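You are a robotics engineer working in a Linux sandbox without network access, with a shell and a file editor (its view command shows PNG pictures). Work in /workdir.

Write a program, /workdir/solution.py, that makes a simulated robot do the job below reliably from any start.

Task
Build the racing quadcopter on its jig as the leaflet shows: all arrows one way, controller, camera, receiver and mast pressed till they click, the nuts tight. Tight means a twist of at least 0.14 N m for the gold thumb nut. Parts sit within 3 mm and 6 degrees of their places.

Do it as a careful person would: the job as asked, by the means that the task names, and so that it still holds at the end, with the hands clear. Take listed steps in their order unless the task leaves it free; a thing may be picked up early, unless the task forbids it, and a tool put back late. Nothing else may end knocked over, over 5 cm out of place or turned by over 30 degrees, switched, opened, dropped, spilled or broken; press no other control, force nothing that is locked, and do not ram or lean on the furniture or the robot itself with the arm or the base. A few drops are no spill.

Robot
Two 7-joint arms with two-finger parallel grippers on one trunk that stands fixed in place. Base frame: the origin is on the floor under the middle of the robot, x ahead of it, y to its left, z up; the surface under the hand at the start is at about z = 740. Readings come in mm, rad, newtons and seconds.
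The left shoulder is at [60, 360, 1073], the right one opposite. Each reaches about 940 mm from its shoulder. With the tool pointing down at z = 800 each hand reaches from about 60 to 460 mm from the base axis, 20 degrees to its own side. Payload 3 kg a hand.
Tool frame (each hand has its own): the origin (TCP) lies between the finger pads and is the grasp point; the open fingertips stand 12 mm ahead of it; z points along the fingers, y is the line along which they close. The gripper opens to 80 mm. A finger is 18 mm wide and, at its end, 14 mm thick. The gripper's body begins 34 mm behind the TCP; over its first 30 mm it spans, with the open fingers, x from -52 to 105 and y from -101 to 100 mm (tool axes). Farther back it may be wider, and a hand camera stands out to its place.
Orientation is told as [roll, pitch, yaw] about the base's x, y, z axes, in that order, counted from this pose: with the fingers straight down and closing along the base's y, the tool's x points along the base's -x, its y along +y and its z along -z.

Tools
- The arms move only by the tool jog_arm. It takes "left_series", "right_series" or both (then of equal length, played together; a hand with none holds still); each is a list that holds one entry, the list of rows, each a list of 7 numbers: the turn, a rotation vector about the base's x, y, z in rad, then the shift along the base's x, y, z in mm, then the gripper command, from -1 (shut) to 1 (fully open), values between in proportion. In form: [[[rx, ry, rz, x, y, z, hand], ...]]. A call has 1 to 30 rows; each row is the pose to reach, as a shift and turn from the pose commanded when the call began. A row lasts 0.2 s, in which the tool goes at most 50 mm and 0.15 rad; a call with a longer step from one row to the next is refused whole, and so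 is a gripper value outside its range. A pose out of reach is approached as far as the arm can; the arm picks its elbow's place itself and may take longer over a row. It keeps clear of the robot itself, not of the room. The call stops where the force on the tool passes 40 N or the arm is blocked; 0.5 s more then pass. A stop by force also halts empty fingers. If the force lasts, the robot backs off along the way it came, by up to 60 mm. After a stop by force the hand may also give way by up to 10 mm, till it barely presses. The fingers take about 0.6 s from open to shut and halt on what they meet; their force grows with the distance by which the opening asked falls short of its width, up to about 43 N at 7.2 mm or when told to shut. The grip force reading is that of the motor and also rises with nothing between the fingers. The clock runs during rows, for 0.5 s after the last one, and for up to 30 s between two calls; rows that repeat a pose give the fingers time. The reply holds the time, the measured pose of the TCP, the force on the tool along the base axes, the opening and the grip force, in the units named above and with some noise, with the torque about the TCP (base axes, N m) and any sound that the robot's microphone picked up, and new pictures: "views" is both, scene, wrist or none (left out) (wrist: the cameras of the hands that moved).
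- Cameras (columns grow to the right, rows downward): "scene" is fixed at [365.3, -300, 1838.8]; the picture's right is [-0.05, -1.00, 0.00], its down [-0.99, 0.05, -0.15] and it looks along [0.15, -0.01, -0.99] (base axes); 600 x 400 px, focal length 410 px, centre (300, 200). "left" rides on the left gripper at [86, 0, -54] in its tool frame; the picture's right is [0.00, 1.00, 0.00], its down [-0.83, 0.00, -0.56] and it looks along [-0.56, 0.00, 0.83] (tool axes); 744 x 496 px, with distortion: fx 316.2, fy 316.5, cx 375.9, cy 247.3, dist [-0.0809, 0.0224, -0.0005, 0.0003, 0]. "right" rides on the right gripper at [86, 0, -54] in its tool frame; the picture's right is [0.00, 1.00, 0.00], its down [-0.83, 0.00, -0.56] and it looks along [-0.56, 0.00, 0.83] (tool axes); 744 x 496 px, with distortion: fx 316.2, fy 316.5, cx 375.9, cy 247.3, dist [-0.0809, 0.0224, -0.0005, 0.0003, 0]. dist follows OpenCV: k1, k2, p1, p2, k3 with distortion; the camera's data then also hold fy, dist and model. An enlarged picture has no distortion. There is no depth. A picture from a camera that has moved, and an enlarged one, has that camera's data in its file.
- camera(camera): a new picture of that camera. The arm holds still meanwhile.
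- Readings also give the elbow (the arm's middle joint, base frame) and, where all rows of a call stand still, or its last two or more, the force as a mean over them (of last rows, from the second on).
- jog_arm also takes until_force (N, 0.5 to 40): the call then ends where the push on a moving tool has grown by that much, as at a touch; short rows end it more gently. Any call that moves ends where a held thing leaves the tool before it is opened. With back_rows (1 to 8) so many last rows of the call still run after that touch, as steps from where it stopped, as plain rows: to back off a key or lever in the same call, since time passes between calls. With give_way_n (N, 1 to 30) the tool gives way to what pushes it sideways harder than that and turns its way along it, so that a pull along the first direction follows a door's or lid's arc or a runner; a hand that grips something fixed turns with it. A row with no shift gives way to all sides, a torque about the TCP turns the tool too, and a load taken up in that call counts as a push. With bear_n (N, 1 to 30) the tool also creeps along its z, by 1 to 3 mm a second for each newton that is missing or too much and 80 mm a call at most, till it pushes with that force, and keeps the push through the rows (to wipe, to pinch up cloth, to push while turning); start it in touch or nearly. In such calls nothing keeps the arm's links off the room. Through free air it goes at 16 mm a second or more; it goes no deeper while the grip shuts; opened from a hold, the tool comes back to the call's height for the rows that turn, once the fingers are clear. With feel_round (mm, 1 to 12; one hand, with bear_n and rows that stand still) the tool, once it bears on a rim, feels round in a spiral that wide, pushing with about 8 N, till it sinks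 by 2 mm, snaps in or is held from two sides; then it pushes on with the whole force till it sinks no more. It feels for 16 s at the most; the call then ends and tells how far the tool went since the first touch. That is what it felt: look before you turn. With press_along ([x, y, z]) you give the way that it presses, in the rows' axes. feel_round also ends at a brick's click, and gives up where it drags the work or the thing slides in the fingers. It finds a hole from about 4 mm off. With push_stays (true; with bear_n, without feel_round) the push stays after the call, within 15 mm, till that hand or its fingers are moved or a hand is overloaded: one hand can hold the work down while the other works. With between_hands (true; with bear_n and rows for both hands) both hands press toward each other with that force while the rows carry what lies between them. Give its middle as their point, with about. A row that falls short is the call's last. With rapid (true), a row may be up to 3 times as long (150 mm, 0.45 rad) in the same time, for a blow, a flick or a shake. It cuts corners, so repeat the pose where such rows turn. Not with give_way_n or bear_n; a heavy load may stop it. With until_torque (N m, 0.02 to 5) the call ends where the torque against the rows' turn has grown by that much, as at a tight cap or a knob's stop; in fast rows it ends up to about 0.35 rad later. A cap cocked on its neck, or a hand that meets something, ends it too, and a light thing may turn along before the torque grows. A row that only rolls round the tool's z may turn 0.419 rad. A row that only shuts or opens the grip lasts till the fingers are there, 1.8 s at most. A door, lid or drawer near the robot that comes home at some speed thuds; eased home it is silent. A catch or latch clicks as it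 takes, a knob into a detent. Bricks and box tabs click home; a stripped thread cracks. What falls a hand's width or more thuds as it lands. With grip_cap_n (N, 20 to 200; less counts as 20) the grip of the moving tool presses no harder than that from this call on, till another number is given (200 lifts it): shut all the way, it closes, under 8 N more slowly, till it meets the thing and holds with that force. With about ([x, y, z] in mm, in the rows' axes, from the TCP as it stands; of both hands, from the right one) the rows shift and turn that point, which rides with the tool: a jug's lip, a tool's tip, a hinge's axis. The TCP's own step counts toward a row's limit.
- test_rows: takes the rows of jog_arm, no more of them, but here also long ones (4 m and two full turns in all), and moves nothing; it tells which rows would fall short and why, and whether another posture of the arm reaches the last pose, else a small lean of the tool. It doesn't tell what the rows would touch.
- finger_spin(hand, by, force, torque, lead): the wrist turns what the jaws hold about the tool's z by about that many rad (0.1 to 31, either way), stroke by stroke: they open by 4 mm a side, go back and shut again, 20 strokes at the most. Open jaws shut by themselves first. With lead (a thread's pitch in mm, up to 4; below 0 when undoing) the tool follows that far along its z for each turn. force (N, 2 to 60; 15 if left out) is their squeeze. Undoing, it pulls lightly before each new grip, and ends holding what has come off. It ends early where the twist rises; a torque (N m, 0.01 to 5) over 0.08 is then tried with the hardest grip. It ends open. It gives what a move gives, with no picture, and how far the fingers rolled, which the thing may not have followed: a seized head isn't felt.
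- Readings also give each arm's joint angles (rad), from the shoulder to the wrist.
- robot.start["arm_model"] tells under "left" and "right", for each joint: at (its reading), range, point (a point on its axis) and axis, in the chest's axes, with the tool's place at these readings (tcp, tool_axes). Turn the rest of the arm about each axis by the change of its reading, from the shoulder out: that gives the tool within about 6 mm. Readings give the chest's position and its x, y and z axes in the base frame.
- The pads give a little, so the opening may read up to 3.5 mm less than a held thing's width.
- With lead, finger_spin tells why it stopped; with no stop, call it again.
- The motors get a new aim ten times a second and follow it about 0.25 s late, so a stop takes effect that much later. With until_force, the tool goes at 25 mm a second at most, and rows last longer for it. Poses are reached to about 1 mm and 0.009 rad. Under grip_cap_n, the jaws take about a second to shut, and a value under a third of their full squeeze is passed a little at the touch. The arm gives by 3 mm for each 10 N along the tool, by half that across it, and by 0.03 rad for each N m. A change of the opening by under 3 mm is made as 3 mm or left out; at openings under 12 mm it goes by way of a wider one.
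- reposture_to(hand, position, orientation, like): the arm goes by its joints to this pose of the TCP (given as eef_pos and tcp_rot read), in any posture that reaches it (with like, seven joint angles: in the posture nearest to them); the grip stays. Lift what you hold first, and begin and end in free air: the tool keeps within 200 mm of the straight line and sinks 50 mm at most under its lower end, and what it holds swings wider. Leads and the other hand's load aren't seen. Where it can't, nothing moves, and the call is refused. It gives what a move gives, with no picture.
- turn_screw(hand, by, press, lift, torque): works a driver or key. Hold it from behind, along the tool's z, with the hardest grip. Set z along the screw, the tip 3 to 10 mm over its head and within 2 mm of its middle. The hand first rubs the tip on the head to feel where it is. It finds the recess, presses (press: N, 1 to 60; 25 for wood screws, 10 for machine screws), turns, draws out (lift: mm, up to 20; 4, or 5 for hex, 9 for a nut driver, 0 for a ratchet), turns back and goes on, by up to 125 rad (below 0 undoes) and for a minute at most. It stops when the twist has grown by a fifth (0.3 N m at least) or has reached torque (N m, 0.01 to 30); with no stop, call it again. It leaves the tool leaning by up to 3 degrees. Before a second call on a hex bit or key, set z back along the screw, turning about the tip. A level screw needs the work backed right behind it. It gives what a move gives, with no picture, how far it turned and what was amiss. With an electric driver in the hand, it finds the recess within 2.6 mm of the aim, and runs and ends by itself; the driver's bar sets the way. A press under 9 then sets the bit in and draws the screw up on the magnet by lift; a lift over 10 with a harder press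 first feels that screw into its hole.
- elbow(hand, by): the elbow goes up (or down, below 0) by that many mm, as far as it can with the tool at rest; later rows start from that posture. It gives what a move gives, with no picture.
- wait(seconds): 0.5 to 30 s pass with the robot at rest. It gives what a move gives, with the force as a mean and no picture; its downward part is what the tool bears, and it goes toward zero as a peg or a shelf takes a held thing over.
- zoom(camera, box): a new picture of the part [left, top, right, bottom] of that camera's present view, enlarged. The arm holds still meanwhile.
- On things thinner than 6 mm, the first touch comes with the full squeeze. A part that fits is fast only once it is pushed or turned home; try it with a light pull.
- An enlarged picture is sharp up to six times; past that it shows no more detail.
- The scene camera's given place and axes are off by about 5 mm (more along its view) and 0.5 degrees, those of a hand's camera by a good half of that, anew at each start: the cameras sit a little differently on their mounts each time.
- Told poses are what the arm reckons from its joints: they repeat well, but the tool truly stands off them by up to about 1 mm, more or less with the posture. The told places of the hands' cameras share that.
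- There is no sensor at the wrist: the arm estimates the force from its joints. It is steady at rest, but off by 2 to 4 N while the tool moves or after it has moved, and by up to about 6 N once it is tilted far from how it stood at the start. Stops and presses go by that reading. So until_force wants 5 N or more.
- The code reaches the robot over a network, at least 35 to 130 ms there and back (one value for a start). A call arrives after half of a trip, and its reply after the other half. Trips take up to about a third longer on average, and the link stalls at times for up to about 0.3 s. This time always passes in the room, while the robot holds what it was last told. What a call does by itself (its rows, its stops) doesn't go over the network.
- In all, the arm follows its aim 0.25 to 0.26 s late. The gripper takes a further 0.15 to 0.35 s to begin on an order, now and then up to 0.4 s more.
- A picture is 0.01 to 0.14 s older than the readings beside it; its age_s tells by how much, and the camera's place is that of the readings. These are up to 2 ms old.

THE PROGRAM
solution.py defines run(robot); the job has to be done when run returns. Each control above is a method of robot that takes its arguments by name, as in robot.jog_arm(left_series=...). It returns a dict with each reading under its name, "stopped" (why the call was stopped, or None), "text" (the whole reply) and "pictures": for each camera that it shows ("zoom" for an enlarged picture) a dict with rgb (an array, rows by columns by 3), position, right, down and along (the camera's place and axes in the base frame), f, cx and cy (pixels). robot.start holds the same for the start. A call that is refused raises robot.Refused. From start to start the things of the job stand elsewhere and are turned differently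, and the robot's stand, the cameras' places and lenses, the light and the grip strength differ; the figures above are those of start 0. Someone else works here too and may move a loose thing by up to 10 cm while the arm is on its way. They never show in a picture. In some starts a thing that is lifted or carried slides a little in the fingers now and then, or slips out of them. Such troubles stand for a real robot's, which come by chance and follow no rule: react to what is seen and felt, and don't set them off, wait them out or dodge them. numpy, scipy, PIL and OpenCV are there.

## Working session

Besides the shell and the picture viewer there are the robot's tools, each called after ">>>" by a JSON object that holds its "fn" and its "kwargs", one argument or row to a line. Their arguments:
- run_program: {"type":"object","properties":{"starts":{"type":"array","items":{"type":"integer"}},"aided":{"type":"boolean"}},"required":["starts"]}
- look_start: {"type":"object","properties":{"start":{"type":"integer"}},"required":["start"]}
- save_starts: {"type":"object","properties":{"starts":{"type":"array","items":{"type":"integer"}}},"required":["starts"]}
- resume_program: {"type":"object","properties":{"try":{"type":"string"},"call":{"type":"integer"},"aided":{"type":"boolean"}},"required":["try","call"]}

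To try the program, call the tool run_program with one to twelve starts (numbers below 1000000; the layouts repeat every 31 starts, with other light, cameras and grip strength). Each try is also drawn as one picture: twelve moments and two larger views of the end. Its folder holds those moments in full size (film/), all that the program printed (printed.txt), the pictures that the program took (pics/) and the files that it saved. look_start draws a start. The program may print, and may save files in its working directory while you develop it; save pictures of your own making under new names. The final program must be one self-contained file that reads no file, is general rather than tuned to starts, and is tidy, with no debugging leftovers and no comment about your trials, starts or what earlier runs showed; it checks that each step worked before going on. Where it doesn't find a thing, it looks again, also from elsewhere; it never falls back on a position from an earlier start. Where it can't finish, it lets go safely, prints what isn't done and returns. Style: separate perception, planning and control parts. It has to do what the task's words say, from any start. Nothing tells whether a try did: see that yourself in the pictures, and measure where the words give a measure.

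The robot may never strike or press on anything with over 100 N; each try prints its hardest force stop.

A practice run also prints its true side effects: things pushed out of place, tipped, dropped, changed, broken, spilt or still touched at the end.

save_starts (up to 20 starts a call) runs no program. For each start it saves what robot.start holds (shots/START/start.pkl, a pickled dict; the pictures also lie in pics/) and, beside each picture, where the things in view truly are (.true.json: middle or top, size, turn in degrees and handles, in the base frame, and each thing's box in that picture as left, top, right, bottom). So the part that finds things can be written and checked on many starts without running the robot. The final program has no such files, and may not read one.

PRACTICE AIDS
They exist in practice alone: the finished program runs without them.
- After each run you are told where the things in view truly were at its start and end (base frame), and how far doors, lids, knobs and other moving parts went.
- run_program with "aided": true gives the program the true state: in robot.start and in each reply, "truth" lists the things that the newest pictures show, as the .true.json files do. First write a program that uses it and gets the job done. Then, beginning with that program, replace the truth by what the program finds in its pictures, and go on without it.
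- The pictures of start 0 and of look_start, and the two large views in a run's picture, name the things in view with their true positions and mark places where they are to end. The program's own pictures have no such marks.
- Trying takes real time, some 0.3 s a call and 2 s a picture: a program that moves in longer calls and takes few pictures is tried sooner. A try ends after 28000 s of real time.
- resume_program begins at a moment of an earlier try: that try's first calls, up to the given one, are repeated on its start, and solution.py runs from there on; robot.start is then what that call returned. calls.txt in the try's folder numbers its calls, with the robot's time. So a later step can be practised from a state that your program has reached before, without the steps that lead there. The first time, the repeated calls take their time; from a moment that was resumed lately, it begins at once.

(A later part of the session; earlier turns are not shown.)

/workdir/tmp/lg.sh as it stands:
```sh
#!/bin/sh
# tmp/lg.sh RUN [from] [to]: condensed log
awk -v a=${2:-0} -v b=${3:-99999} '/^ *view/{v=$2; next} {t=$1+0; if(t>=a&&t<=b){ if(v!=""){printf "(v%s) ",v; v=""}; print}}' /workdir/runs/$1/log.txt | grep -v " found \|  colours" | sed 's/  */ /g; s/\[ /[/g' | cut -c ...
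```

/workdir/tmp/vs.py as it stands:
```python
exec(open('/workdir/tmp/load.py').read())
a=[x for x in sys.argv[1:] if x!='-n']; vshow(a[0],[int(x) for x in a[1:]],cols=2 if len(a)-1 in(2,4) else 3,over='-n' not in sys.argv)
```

View /workdir/runs/020_start65/film.png

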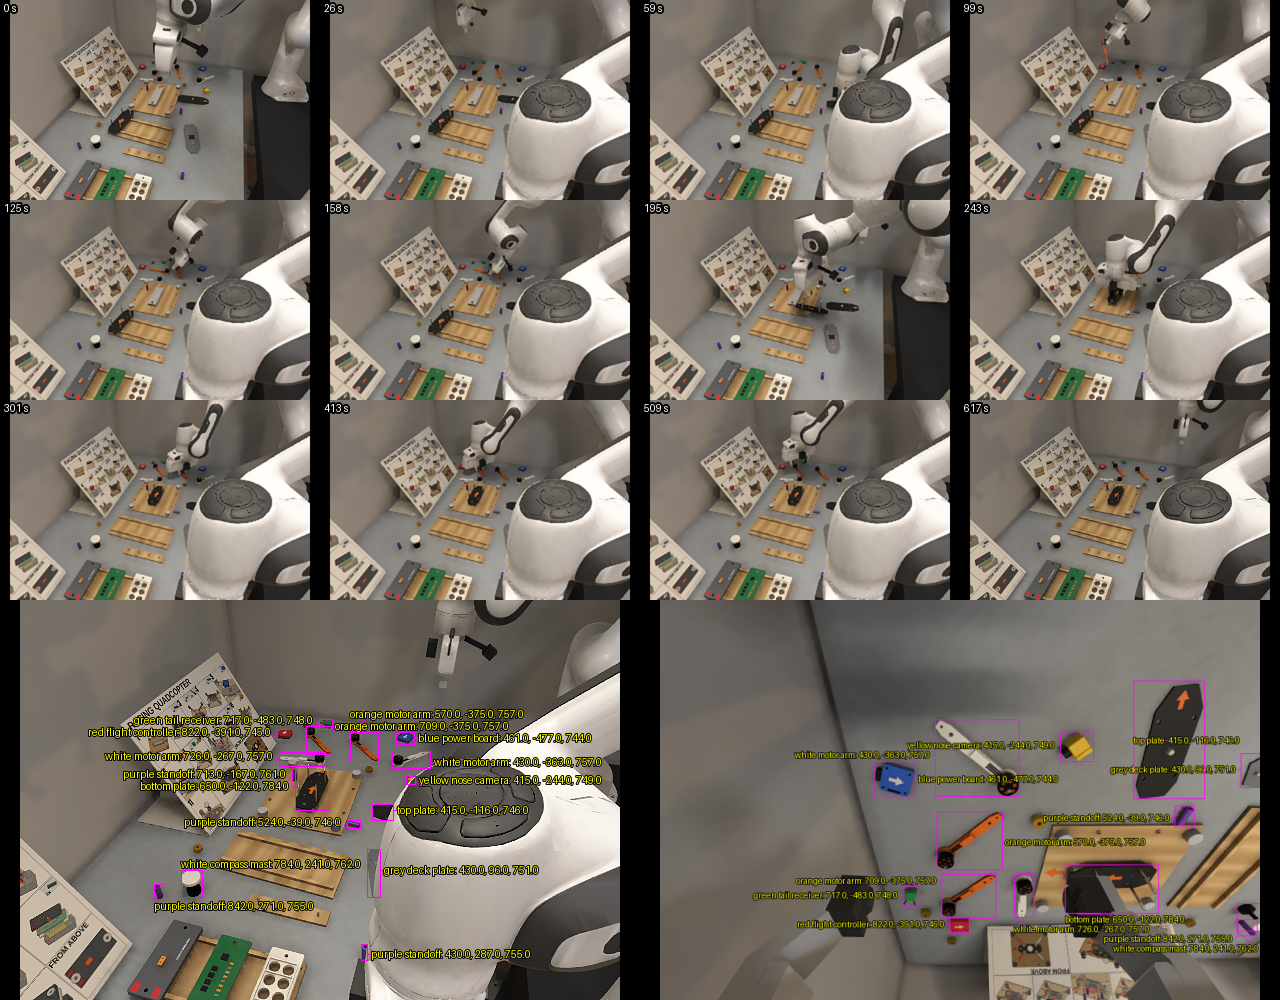

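```bash
cd /workdir; grep "found standoff\|tidy" runs/020_start65/log.txt | cut -c1-100; awk '/stroke nut/{n++} n==1' runs/020_start65/calls_log.txt | head -32 | cut -c1-210
```

```text
  31.2 found standoff [430. 286. 755.] 0.8 0
  31.2 found standoff [429. 286. 779.] 0.78 3
  31.2 found standoff [504. -41. 756.] 0.72 0
  31.2 found standoff [842. 270. 755.] 0.71 0
  31.2 tidy top plate [ 466. -153.  749.]
  63.6 tidy nut [ 942. -420.  746.]
 119.4 tidy nut [ 938. -421.  746.]
 194.6 found standoff [ 717. -172.  755.] 0.73 0
 194.6 found standoff [881. 297. 755.] 0.6 0
  85.0 stroke nut [ 942. -420.  746.] [-74.   5.   0.] 26 699
   jog right n=2 last=[ 0.    0.   -0.    0.51 -0.35 -9.58 -1.  ] {}
   -> 86.3 r [ 884.2 -416.7  834.1] F[ 0.  -1.5  0.3] w26.7 q[ 0.32 -3.38]   
   jog right n=5 last=[  0.    -0.    -0.     0.11  -0.35 -14.98  -1.  ] {'until_force': 6}
   -> 87.8 r [ 884.2 -417.4  818.8] F[ 0.6 -1.3  2.5] w26.7 q[ 0.32 -3.39]   
   jog right n=13 last=[ -0.    -0.    -0.   -73.72   5.4    0.32  -1.  ] {'until_force': 12}
   -> 89.1 r [ 872.2 -416.8  818.3] F[ 0.7 -1.4  0.7] w26.7 q[ 0.32 -3.38] stopped in row 4 (right hand): the arm was blocked; the commanded pose is now the measured one ['the right forearm leant on something, 
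   jog right n=4 last=[ 0.    0.    0.    5.99 -0.41 12.   -1.  ] {}
   -> 90.5 r [ 878.6 -416.7  830.3] F[-0.3 -1.9 -0.4] w26.7 q[ 0.33 -3.38]  ['stops so far: 1'] {'stops so far': 1}
   jog right n=1 last=[ 731.18 -326.05 1050.3    -0.28    0.29    0.32    1.83    0.08    0.8    -3.32] swing
   -> 92.7 r [ 731.3 -326.6 1050. ] F[ 1.1 -1.4 -0.9] w26.7 q[ 0.35 -3.32]  ['stops so far: 1'] {'stops so far': 1}
   jog right n=1 last=[ 656.63 -370.77  777.09    0.02    0.64    0.      1.97    2.6     0.19    0.43] swing
  92.7 refused right [ 731. -327. 1050.] [ 657. -371.  777.]
   jog right n=30 last=[  1.18   0.95  -2.39  26.47  13.9  -97.07  -1.  ] {}
   -> 99.3 r [ 757.3 -312.8  953.1] F[ 0.7 -0.8 -2.1] w26.7 q[ 0.35 -1.53]  ['stops so far: 1'] {'stops so far': 1}
   jog right n=29 last=[   1.62    1.02   -2.08  -75.02  -55.28 -150.49   -1.  ] {}
   -> 105.7 r [ 683.  -367.4  802.3] F[ 0.3 -2.8 -0.6] w26.7 q[ 0.34 -0.24]  ['stops so far: 1'] {'stops so far': 1}
   jog right n=5 last=[  0.26   0.12  -0.4  -26.37  -3.37 -25.21  -1.  ] {}
   -> 107.2 r [ 655.9 -370.8  777.2] F[ 1.5 -2.4 -1.3] w26.7 q[0.12 0.28]  ['stops so far: 1'] {'stops so far': 1}
   view 17
 107.2   held orange arm 0.92 [ 0.29 -0.09 -0.11  0.01  0.1  -0.05] 0.92 [ 0.31 -0.09 -0.13  0.01  0.1  -0.06]
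 107.2 set down orange arm [ 754.4  -379.61  740.2 ] 40 -171
   jog right n=2 last=[-0.   -0.    0.    0.73  0.03 -7.18 -1.  ] {'until_force': 7}
   -> 108.3 r [ 656.4 -371.1  770.4] F[-0.6 -0.6 -1.9] w26.7 q[0.06 0.33]  ['stops so far: 1'] {'stops so far': 1}
   jog right n=4 last=[-0.    0.    0.    0.23  0.33 -3.78 -1.  ] {'until_force': 6}
   -> 109.7 r [ 657.  -371.   766.8] F[ 0.1 -1.4  0.1] w26.7 q[0.04 0.32]  ['stops so far: 1'] {'stops so far': 1}
   jog right n=1 last=[ 0.    0.    0.    0.    0.    0.   -0.08] {'grip_cap_n': 60.0}
   -> 110.6 r [ 657.  -371.   766.8] F[ 0.  -1.4  0.2] w36.8 q[0.04 0.32]  ['stops so far: 1'] {'right_mean force': [-0.02, -1.35, 0.16], 'stops so far': 1}
   jog right n=3 last=[ 0.    0.    0.    0.    0.   10.   -0.08] {}
   -> 111.7 r [ 656.5 -370.9  776.6] F[ 0.5 -2.3 -0.9] w36.8 q[0.05 0.33]  ['stops so far: 1'] {'stops so far': 1}
   jog right n=1 last=[ 0.    0.    0.    0.    0.   16.   -0.08] {}
   -> 112.5 r [ 657.3 -370.7  791.8] F[ 1.3 -1.1 -0.8] w36.8 q[0.07 0.35]  ['stops so far: 1'] {'stops so far': 1}
```

```bash
cd /workdir; tmp/lg.sh 020_start64 820 1000; grep "found nut" runs/020_start64/log.txt;  tmp/lg.sh 020_start67 785 900
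```

```text
(v105) 820.7 gripped 10.4 12
(v106) 822.6 held standoff 0.97 [-0.11 0.2 -0.07 -0.35 0.08 0.02] 0.97 [-0.06 0.21 -0.11 -0.4 0.06 0.15]
(v107) 825.7 held standoff 0.93 [0.05 -0.01 -0.02 0.05 0.01 0.01] 0.93 [0.07 -0.02 -0.04 0.06 -0.01 0.08]
 825.7 set down standoff [474.62 -124.27 739.63] 0 7
(v108) 840.2 close standoff 0.92 0.92 0.1
 840.2 inspect standoff 0.92 [-0.07 1.62 0.09 0.01 0.02 -1.91]
 841.4 take standoff right direct [0 0 24] 0.0 [474.56 -122.66 770.72] 0 5 401
 845.9 gripped 10.4 12
(v109) 847.8 held standoff 0.98 [-0.31 -0.01 -0.39 0.28 0.2 0.04] 0.98 [-0.13 -0.02 -0.55 0.31 0.06 0.32]
(v110) 852.1 held standoff 0.96 [0.4 -0.01 -0.14 -0.07 0.05 -0.01] 0.96 [0.61 -0.01 -0.35 -0.1 -0.21 -0.06]
 852.1 build 0.67 [0.55 0.64 0.4 0.04 -0.05 -0.58]
 859.7 down [0.49 -0.55 0.41 -0.16 -0.02 0.11] [-0.8 -1.1 5.7]
(v111) 863.2 build 0.41 [0.91 0.45 0.17 0.01 -0.03 -0.14]
 863.2 seated? standoff 0.91 [0.36 -0.22 0.96 -0.03 -0.15 -0.86]
 863.2 SEATED standoff
(v112) 868.5 close top plate 0.95 0.14 0.3
 868.5 inspect top plate 0.95 [-0.56 0.55 -0.46 0.6 0.18 -0.14]
 870.1 take top plate right direct [0. 0. 2.] 0.0 [649.32 21.71 764.42] 0 -90 622
 875.1 gripped 57.2 58
(v113) 877.0 held top plate 0.94 [-0.08 -0.12 -0.52 0.02 -0.09 0.03] 0.94 [-0.07 -0.12 -0.55 0.02 -0.08 0.03]
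(v114) 881.6 held top plate 0.96 [0.02 0.04 -0. -0.07 0.09 -0. ] 0.96 [0.02 0.04 -0. -0.07 0.09 -0.01]
 881.6 build 0.62 [0.96 0.13 0.56 0.02 -0. -0.09]
 887.2 down [0.22 -0.09 0.15 0.12 -0.02 -0.09] [-1. -2.5 3.8]
(v115) 890.7 build 0.67 [0.93 0.84 0.53 0.05 0.03 -0.02]
 890.7 seated? top plate 0.89 [-0.06 -0.22 0.17 0.21 -0.13 0.11]
 890.7 SEATED top plate
(v116) 897.2 close nut 0.76 0.69 1.4
 897.2 inspect nut 0.69 [1.64 0.82 0.06 0. -0.01 0.79]
(v117) 899.5 close nut 0.75 0.71 1.6
 899.5 inspect nut 0.71 [1.71 0.67 0.02 -0. -0.01 -2.2 ]
 901.0 take nut right direct [0 0 7] 0.0 [773.67 -373.78 754.17] 0 -18 636
 905.9 gripped 20.0 20.2
(v118) 907.8 held nut 0.7 [-0.38 0. -0.29 -0.05 -0.78 -0.01] 0.7 [-0.3 0.01 -0.38 -0.03 -1.09 -0.16]
(v119) 912.1 held nut 0.76 [0.11 0.01 -0.05 0.03 -0.13 0.01] 0.76 [-0.03 -0.03 0.02 0.26 -0.24 0.03]
 912.1 build 0.76 [1.42 0.41 0.4 -0.01 -0.04 0.18]
 917.4 down [0.68 -0.15 4.55 0.25 0.32 -0.06] [-2.8 -0.7 -1. ]
 919.9 SEATED nut
(v120) 924.9 close nut 0.75 0.74 0.9
 924.9 inspect nut 0.74 [1.42 0.93 -0.17 -0. -0. -1.22]
 926.2 take nut right direct [0 0 7] 0.0 [488.94 -355.35 754.15] 0 0 359
 930.8 gripped 20.0 20.2
(v121) 932.7 held nut 0.71 [-0.7 0.21 -0.02 0.04 -0.5 0. ] 0.7 [-0.83 0.22 0.05 0.07 -0.69 0.09]
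(v122) 938.5 held nut 0.75 [0.28 -0.12 -0.16 -0.03 -0.39 0. ] 0.75 [0.51 -0.08 -0.32 -0.24 -0.45 0.05]
 938.5 build 0.53 [1.22 0.71 0.18 0.01 -0.01 -0.17]
 944.3 down [0.27 -0.28 4.81 0.09 -0.03 -0. ] [-1. -1.3 -1.6]
 946.6 SEATED nut
 946.6 blocked nut [800. -294. 746.] []
  30.7 found nut [ 488. -356.  746.] 0.89 0
  30.7 found nut [ 772. -374.  746.] 0.87 0
  30.7 found nut [ 799. -295.  746.] 0.85 0
  30.7 found nut [865.  35. 746.] 0.83 0
 126.1 found nut [793.  99. 746.] 0.88 0
(v98) 786.0 take nut right direct [0 0 7] 0.0 [789.04 -219. 754.12] 0 -3 664
 790.3 gripped 18.9 20.2
(v99) 792.2 held nut 0.73 [-2.14 0.08 -0.47 -0.13 -1.45 0.01] 0.73 [-1.15 0.16 -1.11 0.02 -1.38 -0.03]
(v100) 796.6 held nut 0.73 [0.2 -0.02 -0.13 -0.07 -0.11 -0.01] 0.76 [1.41 0.09 -0.84 -0.26 0.36 -0.04]
 796.6 build 0.32 [-0.41 -0.11 0.03 -0.01 -0.01 0.74]
 802.7 down [0.49 0.33 7.66 0.09 -0.01 -0. ] [0.4 0.8 1.9]
 802.7 no entry nut 7.7
(v101) 805.2 held nut 0.76 [0.28 0.05 -0.15 0. 0.08 -0.01] 0.78 [1.03 0.09 -0.6 -0.04 0.39 -0.04]
 805.2 build 0.32 [-0.51 -0.18 -0.03 -0. -0.01 0.58]
 811.0 down [0.45 0.31 7.69 0.08 0.07 -0. ] [-0.1 0.8 0.9]
 811.0 no entry nut 7.7
(v102) 813.4 held nut 0.76 [0.18 -0.01 -0.11 -0.03 0.06 -0.01] 0.77 [0.82 0.03 -0.49 -0.04 0.38 -0.03]
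 813.4 build 0.31 [-0.56 -0.05 0.11 -0.03 -0.02 0.6 ]
 819.4 down [0.92 0.04 7.65 0.14 -0.38 -0.28] [1.4 1.4 2.1]
 819.4 no entry nut 7.7
(v103) 821.8 held nut 0.77 [0.15 0.02 -0.09 -0.01 0.06 -0.01] 0.76 [0.85 0.06 -0.5 -0.15 0.44 -0.01]
 821.8 build 0.31 [-0.34 -0.1 0.07 -0.03 -0.02 0.56]
 827.7 down [0.2 -0.21 8.19 0.14 -0.2 -0.01] [-1. 1.5 0.9]
 827.7 no entry nut 8.2
(v104) 830.1 held nut 0.77 [0.1 0.01 -0.06 -0. 0.02 -0.01] 0.76 [0.69 0.04 -0.41 0.01 0.31 -0.02]
 830.1 build 0.32 [-0.38 -0.23 0.06 -0.02 -0.01 0.72]
 834.1 down [0.53 -0.4 8.07 -0.15 0.22 -0. ] [-0.4 1. 0.5]
 834.1 no entry nut 8.1
(v105) 838.9 held nut 0.76 [0. 0.02 0.03 0.02 0.28 0.02] 0.76 [-0.25 -0.03 0.15 0.48 -0.05 0.08]
 838.9 set down nut [714.47 -305.33 739.58] 2 30
(v106) 847.8 close nut 0.8 0.78 1.1
 847.8 inspect nut 0.78 [-0.38 -0.95 0. -0. -0. -0.98]
 848.9 take nut right direct [0 0 7] 0.0 [714.09 -306.27 754.08] 0 29 579
 854.3 gripped 18.9 20.2
(v107) 856.3 held nut 0.69 [-0.71 -0.04 0.01 -0.08 -0.96 0.02] 0.72 [-1.8 0.14 0.63 -0.24 -1.69 -0.09]
(v108) 860.8 held nut 0.78 [0.08 0.14 -0.04 -0.06 -0.25 -0. ] 0.77 [0.08 0.19 -0.05 -0.27 -0.3 -0.02]
 860.8 build 0.35 [-0.56 -0.4 0.22 -0.05 -0.02 0.18]
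 867.0 down [0.39 0.31 8.17 0.3 -0.1 0.11] [0.1 0.6 1.8]
 867.0 no entry nut 8.2
(v109) 869.5 held nut 0.77 [0.01 0.02 -0.02 -0.05 -0.04 -0.01] 0.77 [0.03 0.06 -0.03 -0.22 -0.03 -0.02]
 869.5 build 0.32 [-0.49 -0.19 -0.02 -0.01 -0.01 0.49]
 875.2 down [0.06 0.59 8.25 -0.08 0.24 -0. ] [0.4 0.8 1.2]
 875.2 no entry nut 8.2
(v110) 877.8 held nut 0.78 [0.04 -0. -0. -0.05 0.03 -0. ] 0.77 [0.05 0.02 -0.01 -0.21 0.06 -0.01]
 877.8 build 0.35 [-0.41 -0.17 0.11 -0.03 -0.01 0.18]
 883.2 down [1.66 -0.3 4.4 0.05 -0.13 -0.06] [3.2 1.7 0.4]
 885.5 SEATED nut
(v111) 890.9 close nut 0.75 0.73 1.4
 890.9 inspect nut 0.73 [-0.33 0.19 -0.02 -0. -0. -2.52]
 892.0 take nut right direct [0 0 7] 0.0 [820.62 -477.97 754.07] 0 -82 691
 896.4 gripped 19.8 20.2
(v112) 898.4 held nut 0.72 [-0.93 0.05 -0.2 0.05 -0.65 0.01] 0.72 [-1.12 0.07 -0.1 0.25 -0.91 -0.03]
```

```bash
cd /workdir; python3 tmp/vs.py 020_start67 99 100 110; cat src/e_detect.py | sed -n 1,250p
```

```text
# =====================================================================================
# Perception, part 2: finding things by their colours and edges
# =====================================================================================

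HUES = {"red": (-20, 10, 0.45, 2), "orange": (11, 28, 0.36, 2), "wood": (27, 43, 0.26, 0.6),
        "yellow": (32, 62, 0.58, 2), "green": (105, 170, 0.3, 2), "blue": (200, 245, 0.4, 2),
        "purple": (250, 325, 0.2, 2)}  # the range of hue and of saturation, where the table counts as neutral
COLOURS = list(HUES) + ["black", "white", "grey"]
KEY_COLOURS = {"bottom plate": ("black",), "top plate": ("black",), "deck plate": ("orange", "black")}
QUARTER_TURNS = [turn(z=k * np.pi / 2) for k in (1, 2, 3)]
TWINS = {  # the turns, in a thing's own frame, after which its outline is much the same
    "jig": [turn(z=np.pi)], "camera": [shift(z=24) @ turn(x=np.pi)],
    **dict.fromkeys(("bottom plate", "deck plate", "top plate"), [shift(5) @ turn(z=np.pi)]),
    **dict.fromkeys(("power board", "controller", "receiver"), QUARTER_TURNS)}
Found = namedtuple("Found", "kind pose score")


def ramp(values, low, high):
    return np.clip((values - low) / (high - low), 0, 1)


def table_colour(pictures):
    """The colour that the table has for one camera: the commonest of the pale, even ones."""
    pixels = np.vstack([cv2.resize(rgb, None, fx=0.125, fy=0.125, interpolation=cv2.INTER_AREA)[:42].reshape(-1, 3)
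                        for rgb in pictures]).astype(float) + 1
    tints = np.log(pixels[:, [0, 2]] / pixels[:, [1]])
    pale = (norm(tints) < 0.4) & (pixels[:, 1] > 0.5 * np.median(pixels[:, 1]))
    pixels, tints = pixels[pale], tints[pale]
    trials = tints[::max(1, len(tints) // 200)]
    support = (norm(tints[None] - trials[:, None]) < 0.03).sum(1) * np.exp(3 * (trials[:, 1] - trials[:, 0]))
    return np.median(pixels[norm(tints - trials[support.argmax()]) < 0.04], axis=0)


def colour_maps(view):
    """For each of the colours, how well each pixel agrees with it, from 0 to 255."""
    if "colours" not in view.cache:
        balanced = cv2.GaussianBlur(view.rgb.astype(np.float32), (0, 0), 0.6) / view.neutral.astype(np.float32)
        hue, saturation, value = cv2.split(cv2.cvtColor(balanced, cv2.COLOR_RGB2HSV))
        hue = np.where(hue > 335, hue - 360, hue)
        small, pale = (cv2.resize(a, None, fx=0.125, fy=0.125, interpolation=cv2.INTER_AREA) for a in (value, saturation))
        light = np.ones_like(small)
        for blur in (9, 5):
            table = ((pale < 0.13) & (small > 0.6 * light) & (small < 1.3 * light)).astype(np.float32)
            total, count = (cv2.GaussianBlur(a, (0, 0), blur) for a in (small * table, table))
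            light = (total + 0.05 * light) / (count + 0.05)
        value = value / cv2.resize(light, value.shape[::-1])
        tinted = ramp(value * saturation, 0.08, 0.2)
        saturation = saturation + 0.5 * ramp(value, 1.5, 1.9) * ramp(hue, 40, 45) * ramp(saturation, 0.2, 0.3)  # gleams
        maps = [ramp(hue, low - 3, low + 2) * ramp(hue, high + 3, high - 2) * ramp(saturation, least - 0.08, least + 0.06)
                * ramp(saturation, most + 0.06, most - 0.06) * tinted for low, high, least, most in HUES.values()]
        neutral = ramp(saturation, 0.26, 0.16)
        black, white = ramp(value, 0.68, 0.5) * ramp(value * saturation, 0.42, 0.28), ramp(value, 1.12, 1.35) * neutral
        maps += [black, white, neutral * (1 - black) * (1 - white)]
        view.cache["colours"] = (255 * np.array(maps)).astype(np.uint8)
    return view.cache["colours"]


class Pattern:
    """Points of a thing that lies in one of its rests, with the colours that should and should not show there."""

    def __init__(self, kind, rest):
        self.kind, self.shape, self.rest = kind, SHAPES[kind], rest
        pitch = max(0.5, self.shape.radius / 150)
        first, top, owner, foot = self.shape.relief(rest, pitch)
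        names = np.array([COLOURS.index(colour) if colour else -2 for colour in self.shape.colours] + [-1])
        labels = names[owner].astype(np.int32)
        for colour, mark in self.shape.marks if rest[2, 2] > 0.9 else []:
            corners = np.round(apply(rest, mark)[:, 1::-1] / pitch - first[::-1]).astype(np.int32)
            cv2.fillPoly(labels, [corners], COLOURS.index(colour) if colour else -2)
        random = np.random.default_rng(0)
        areas = {label: (labels == label).sum() * pitch ** 2 for label in np.unique(labels) if label >= 0}
        self.main = max(areas, key=areas.get)
        self.area = areas[self.main]
        groups = []
        for label, area in areas.items():
            depth = distance_transform_edt(labels == label) * pitch
            least = min(max(1.5, pitch), 0.55 * depth.max())
            cells = random.permutation(np.argwhere(depth >= least))[:16]
            if label == self.main:
                inside = distance_transform_edt(owner >= 0) * pitch
                cells = np.vstack([cells, random.permutation(np.argwhere((depth >= least) & (inside < least + 2.5)))[:26]])
            high, low = top[tuple(cells.T)], foot[tuple(cells.T)]
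            sunk = random.random(len(cells)) * (high - low) * (len(areas) == 1)
            groups.append((np.c_[(cells + first) * pitch, high - sunk], label, True, area ** 0.3))
        if COLOURS[self.main] != "grey":
            padded = np.pad(owner < 0, 16, constant_values=True)
            gap, nearest = distance_transform_edt(padded, return_indices=True)
            cells = random.permutation(np.argwhere(np.abs(gap * pitch - max(4.5, 3 * pitch)) < pitch))[:36]
            beside = tuple(nearest[:, cells[:, 0], cells[:, 1]] - 16)
            groups.append((np.c_[(cells - 16 + first) * pitch, (top[beside] + foot[beside]) / 2], self.main, False,
                           self.area ** 0.3))
        self.points = apply(inverse(rest), np.vstack([group[0] for group in groups]))
        member = np.repeat(np.arange(len(groups)), [len(group[0]) for group in groups])
        self.colours, self.wanted, powers = (np.array([group[k] for group in groups]) for k in (1, 2, 3))
        self.colours, self.wanted, self.powers = self.colours[member], self.wanted[member], powers / powers.sum()
        self.groups = (member[:, None] == np.arange(len(groups))).astype(np.float32)
        keys = [COLOURS.index(name) for name in KEY_COLOURS.get(kind, ())]
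        self.keys = {key: areas[key] for key in keys if key in areas} or {self.main: self.area}

    def scores(self, poses, views):
        """How well the colours agree with the pictures, for each of many poses."""
        points = placed(poses, self.points)
        total, count = np.zeros((2,) + points.shape[:2], np.float32)
        for view in views:
            rows, columns, shown = view.cells(points)
            total += colour_maps(view)[self.colours, rows, columns] * shown
            count += shown
        agree = np.where(self.wanted, total / 255, count - total / 255)
        doubt = 0.08 * self.groups.sum(0)
        shares = (agree @ self.groups + 0.3 * doubt) / (count @ self.groups + doubt)
        return np.exp(np.log(0.05 + 0.95 * shares) @ self.powers)

    def guesses(self, view, level, random, within):
        """For each patch of a key colour in the picture, the pose on that level that suits it best."""
        guesses = []
        for key, area in self.keys.items():
            patches = ((colour_maps(view)[key] > 110) & view.unhidden()).astype(np.uint8)
            count, labels, stats, middles = cv2.connectedComponentsWithStats(patches)
            anchors = apply(self.rest, self.points[(self.colours == key) & self.wanted])
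            for index in range(1, count):
                left, top, width, height, size = stats[index]
                place = view.on_level(middles[index], level)[0] if size > 5 else None
                size = size / view.scale(place) ** 2 / area if size > 5 and within(place) else 0
                if not 0.12 < size < 25:
                    continue
                pixels = np.argwhere(labels[top:top + height, left:left + width] == index)[:, ::-1] + [left, top]
                trials = int((120 + 14 * min(self.shape.radius, 130)) * np.clip(size, 0.7, 3))
                anchor = anchors[random.integers(len(anchors), size=trials)]
                spins = Rotation.from_rotvec(random.uniform(-np.pi, np.pi, (trials, 1)) * UP)
                poses = np.tile(np.eye(4), (trials, 1, 1))
                poses[:, :3, :3] = spins.as_matrix()
                poses[:, :3, 3] = view.on_level(pixels[random.integers(len(pixels), size=trials)],
                                                level + anchor[:, 2]) - spins.apply(anchor)
                poses = poses @ self.rest
                scores = self.scores(poses, [view])
                for _ in range(1 + (size > 1.5) + (size > 3)):
                    best = scores.argmax()
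                    guesses.append((scores[best], poses[best], view))
                    scores = scores * (norm((poses - poses[best])[:, :3] @ np.r_[self.shape.middle, 1]) > self.shape.radius)
        return guesses


@functools.cache
def patterns(kind):
    return [Pattern(kind, rest) for rest in rests(kind)]


def climb(pattern, pose, views, spreads, random, rounds=6, trials=130):
    """Improves a rough pose by rounds of random steps; spreads holds typical steps. None if the colours are wrong."""
    shape, best = pattern.shape, 0.0
    for number in range(rounds):
        steps = random.standard_normal((trials, len(spreads))) @ spreads
        steps[0] = 0
        poses = stepped(shape, pose, steps)
        scores = pattern.scores(poses, views)
        if number == 2:
            if best < 0.45:
                return None
            edge_scores = edge_scorer(shape, pose, views, 110)
        if number >= 2:
            scores = scores * (0.25 + edge_scores(poses, 2.5 if number < rounds - 2 else 1.3))
        order = np.argsort(-scores)[:trials // 8]
        pose, best = poses[order[0]], scores[order[0]]
        spreads = np.vstack([(steps[order] - steps[order].mean(0)) / np.sqrt(len(order)) * 0.9, 0.45 * spreads])
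    return pose


def judge(pattern, pose, views):
    """From 0 to 1, how well colours and edges together bear out that the thing lies there."""
    edges = edge_scorer(pattern.shape, pose, views, 220)(pose[None], 0.5)[0]
    return float(pattern.scores(pose[None], views)[0] * np.sqrt(edges))


def best_views(shape, pose, views, most=4):
    """The views that show the thing largest."""
    middle = apply(pose, shape.middle)
    points = apply(pose, shape.points[::max(1, len(shape.points) // 30)])
    merits = np.array([view.sees(points).mean() ** 2 * view.scale(middle) / norm(view.eye - middle) for view in views])
    return [views[k] for k in np.argsort(-merits)[:most] if merits[k] > 0.1 * merits.max()]


def arrow_match(shape, pose, views):
    """How well the pictures agree with the thing's arrow near where this pose puts it, from 0 to 1."""
    mark = shape.marks[0][1]
    middle, length = (mark.min(0) + mark.max(0)) / 2, np.ptp(mark[:, 0])
    points = middle + grid((0.7 * length, length / 12), (0.5 * length, length / 12), 0, 0, 0, 0)[:, :3]
    inside = np.array([cv2.pointPolygonTest(mark[:, :2].astype(np.float32), point[:2], False) > 0 for point in points])
    points = apply(pose, points + grid((4, 1), (1, 1), 0, 0, 0, 0)[:, None, :3])
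    expected, total = unit(inside - inside.mean()), np.zeros(len(points))
    for view in views:
        rows, columns, shown = view.cells(points)
        tones = view.tones(0.8)[rows, columns]
        tones = tones - tones.mean(1, keepdims=True)
        total += shown.all(1) * norm(expected @ tones) / (norm(tones.reshape(len(tones), -1)) + 0.2)
    return total.max() / len(views)


def right_way_round(pattern, pose, views, spreads, reaches):
    """Of this pose and those that the thing's outline can hardly tell from it, the right one."""
    shape = pattern.shape
    twins = [pose @ twin for twin in TWINS.get(pattern.kind, [])]
    if twins and shape.marks and shape.marks[0][0] and pose[2, 2] > 0.5:
        best = int(np.argmax([arrow_match(shape, candidate, views) for candidate in [pose] + twins]))
        return refine(shape, twins[best - 1], views, spreads, (3,) + reaches, 200).pose if best else pose
    twins = [refine(shape, twin, views, spreads, reaches, 200).pose for twin in twins if abs(twin - pose)[2, 2] < 0.5]
    return max([pose] + twins, key=lambda candidate: judge(pattern, candidate, views)) if twins else pose


def pin_down(pattern, pose, source, views, level, random, loose=True):
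    """From a guess in one view to the best fit in all of them: flat on the level, or raised and tilted if loose."""
    shape, best = pattern.shape, Found(pattern.kind, pose, 0.0)
    views = best_views(shape, pose, views)
    ray = source.eye - apply(pose, shape.middle)
    wide, tilt, reaches = 1.5 + shape.radius / 25, 0.12 if shape.radius > 50 else 0.03, (2.5, 1.5, 1)
    for raised in (0, 1) if loose else (0,):
        if not views or (best.score > 0.7 and shape.radius < 50):
            break
        spreads = np.diag([wide, wide, 0, raised * tilt, raised * tilt, 0.04 + 2.5 / shape.radius])
        spreads[2, :3] = raised * 7 * ray / ray[2]
        rough = climb(pattern, moved(pose, 0.8 * spreads[2]), views, spreads, random, rounds=6 + 3 * raised)
        if rough is None or not -5 < apply(rough, shape.corners)[:, 2].min() - level < 75:
            continue
        bounds = [2, 2, 2, tilt, tilt, 0.1] if raised else [2, 2, 0.3, 0.002, 0.002, 0.1]
        fit = refine(shape, rough, views, bounds, reaches, 200).pose
        fit = right_way_round(pattern, fit, views, bounds, reaches)
        score = judge(pattern, fit, views)
        if score > best.score + 0.015:
            best = Found(pattern.kind, fit, score)
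    return best


def overlap(kind, pose, other_kind, other_pose):
    """Whether two things in these poses would take up much of the same room."""
    pair = sorted([(SHAPES[kind], pose), (SHAPES[other_kind], other_pose)], key=lambda entry: entry[0].radius)
    (small, small_pose), (large, large_pose) = pair
    if norm(apply(small_pose, small.middle) - apply(large_pose, large.middle)) > small.radius + large.radius:
        return False
    back = inverse(large_pose) @ small_pose
    if other_kind in KIT and small.radius > 0.7 * large.radius and norm(apply(back, small.middle) - large.middle) < min(small.radius * 0.6, 16):
        return True
    gaps = large.gaps(apply(back, small.points[::max(1, len(small.points) // 60)]))
    near = np.mean(gaps < (2 if kind in KIT and other_kind in KIT else -1.5))
    return near > (0.3 if small.radius > 0.6 * large.radius else 0.6)


def find(kind, count, views, level, known, poses, within, random):
    """Up to so many things of a kind, best first, that are none of the known ones. poses picks the rests to try."""
    shape = SHAPES[kind]
    guesses = [(score, pose, view, pattern) for pattern in patterns(kind)[poses] for view in views
               for score, pose, view in pattern.guesses(view, level, random, within) if score > 0.4]
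```

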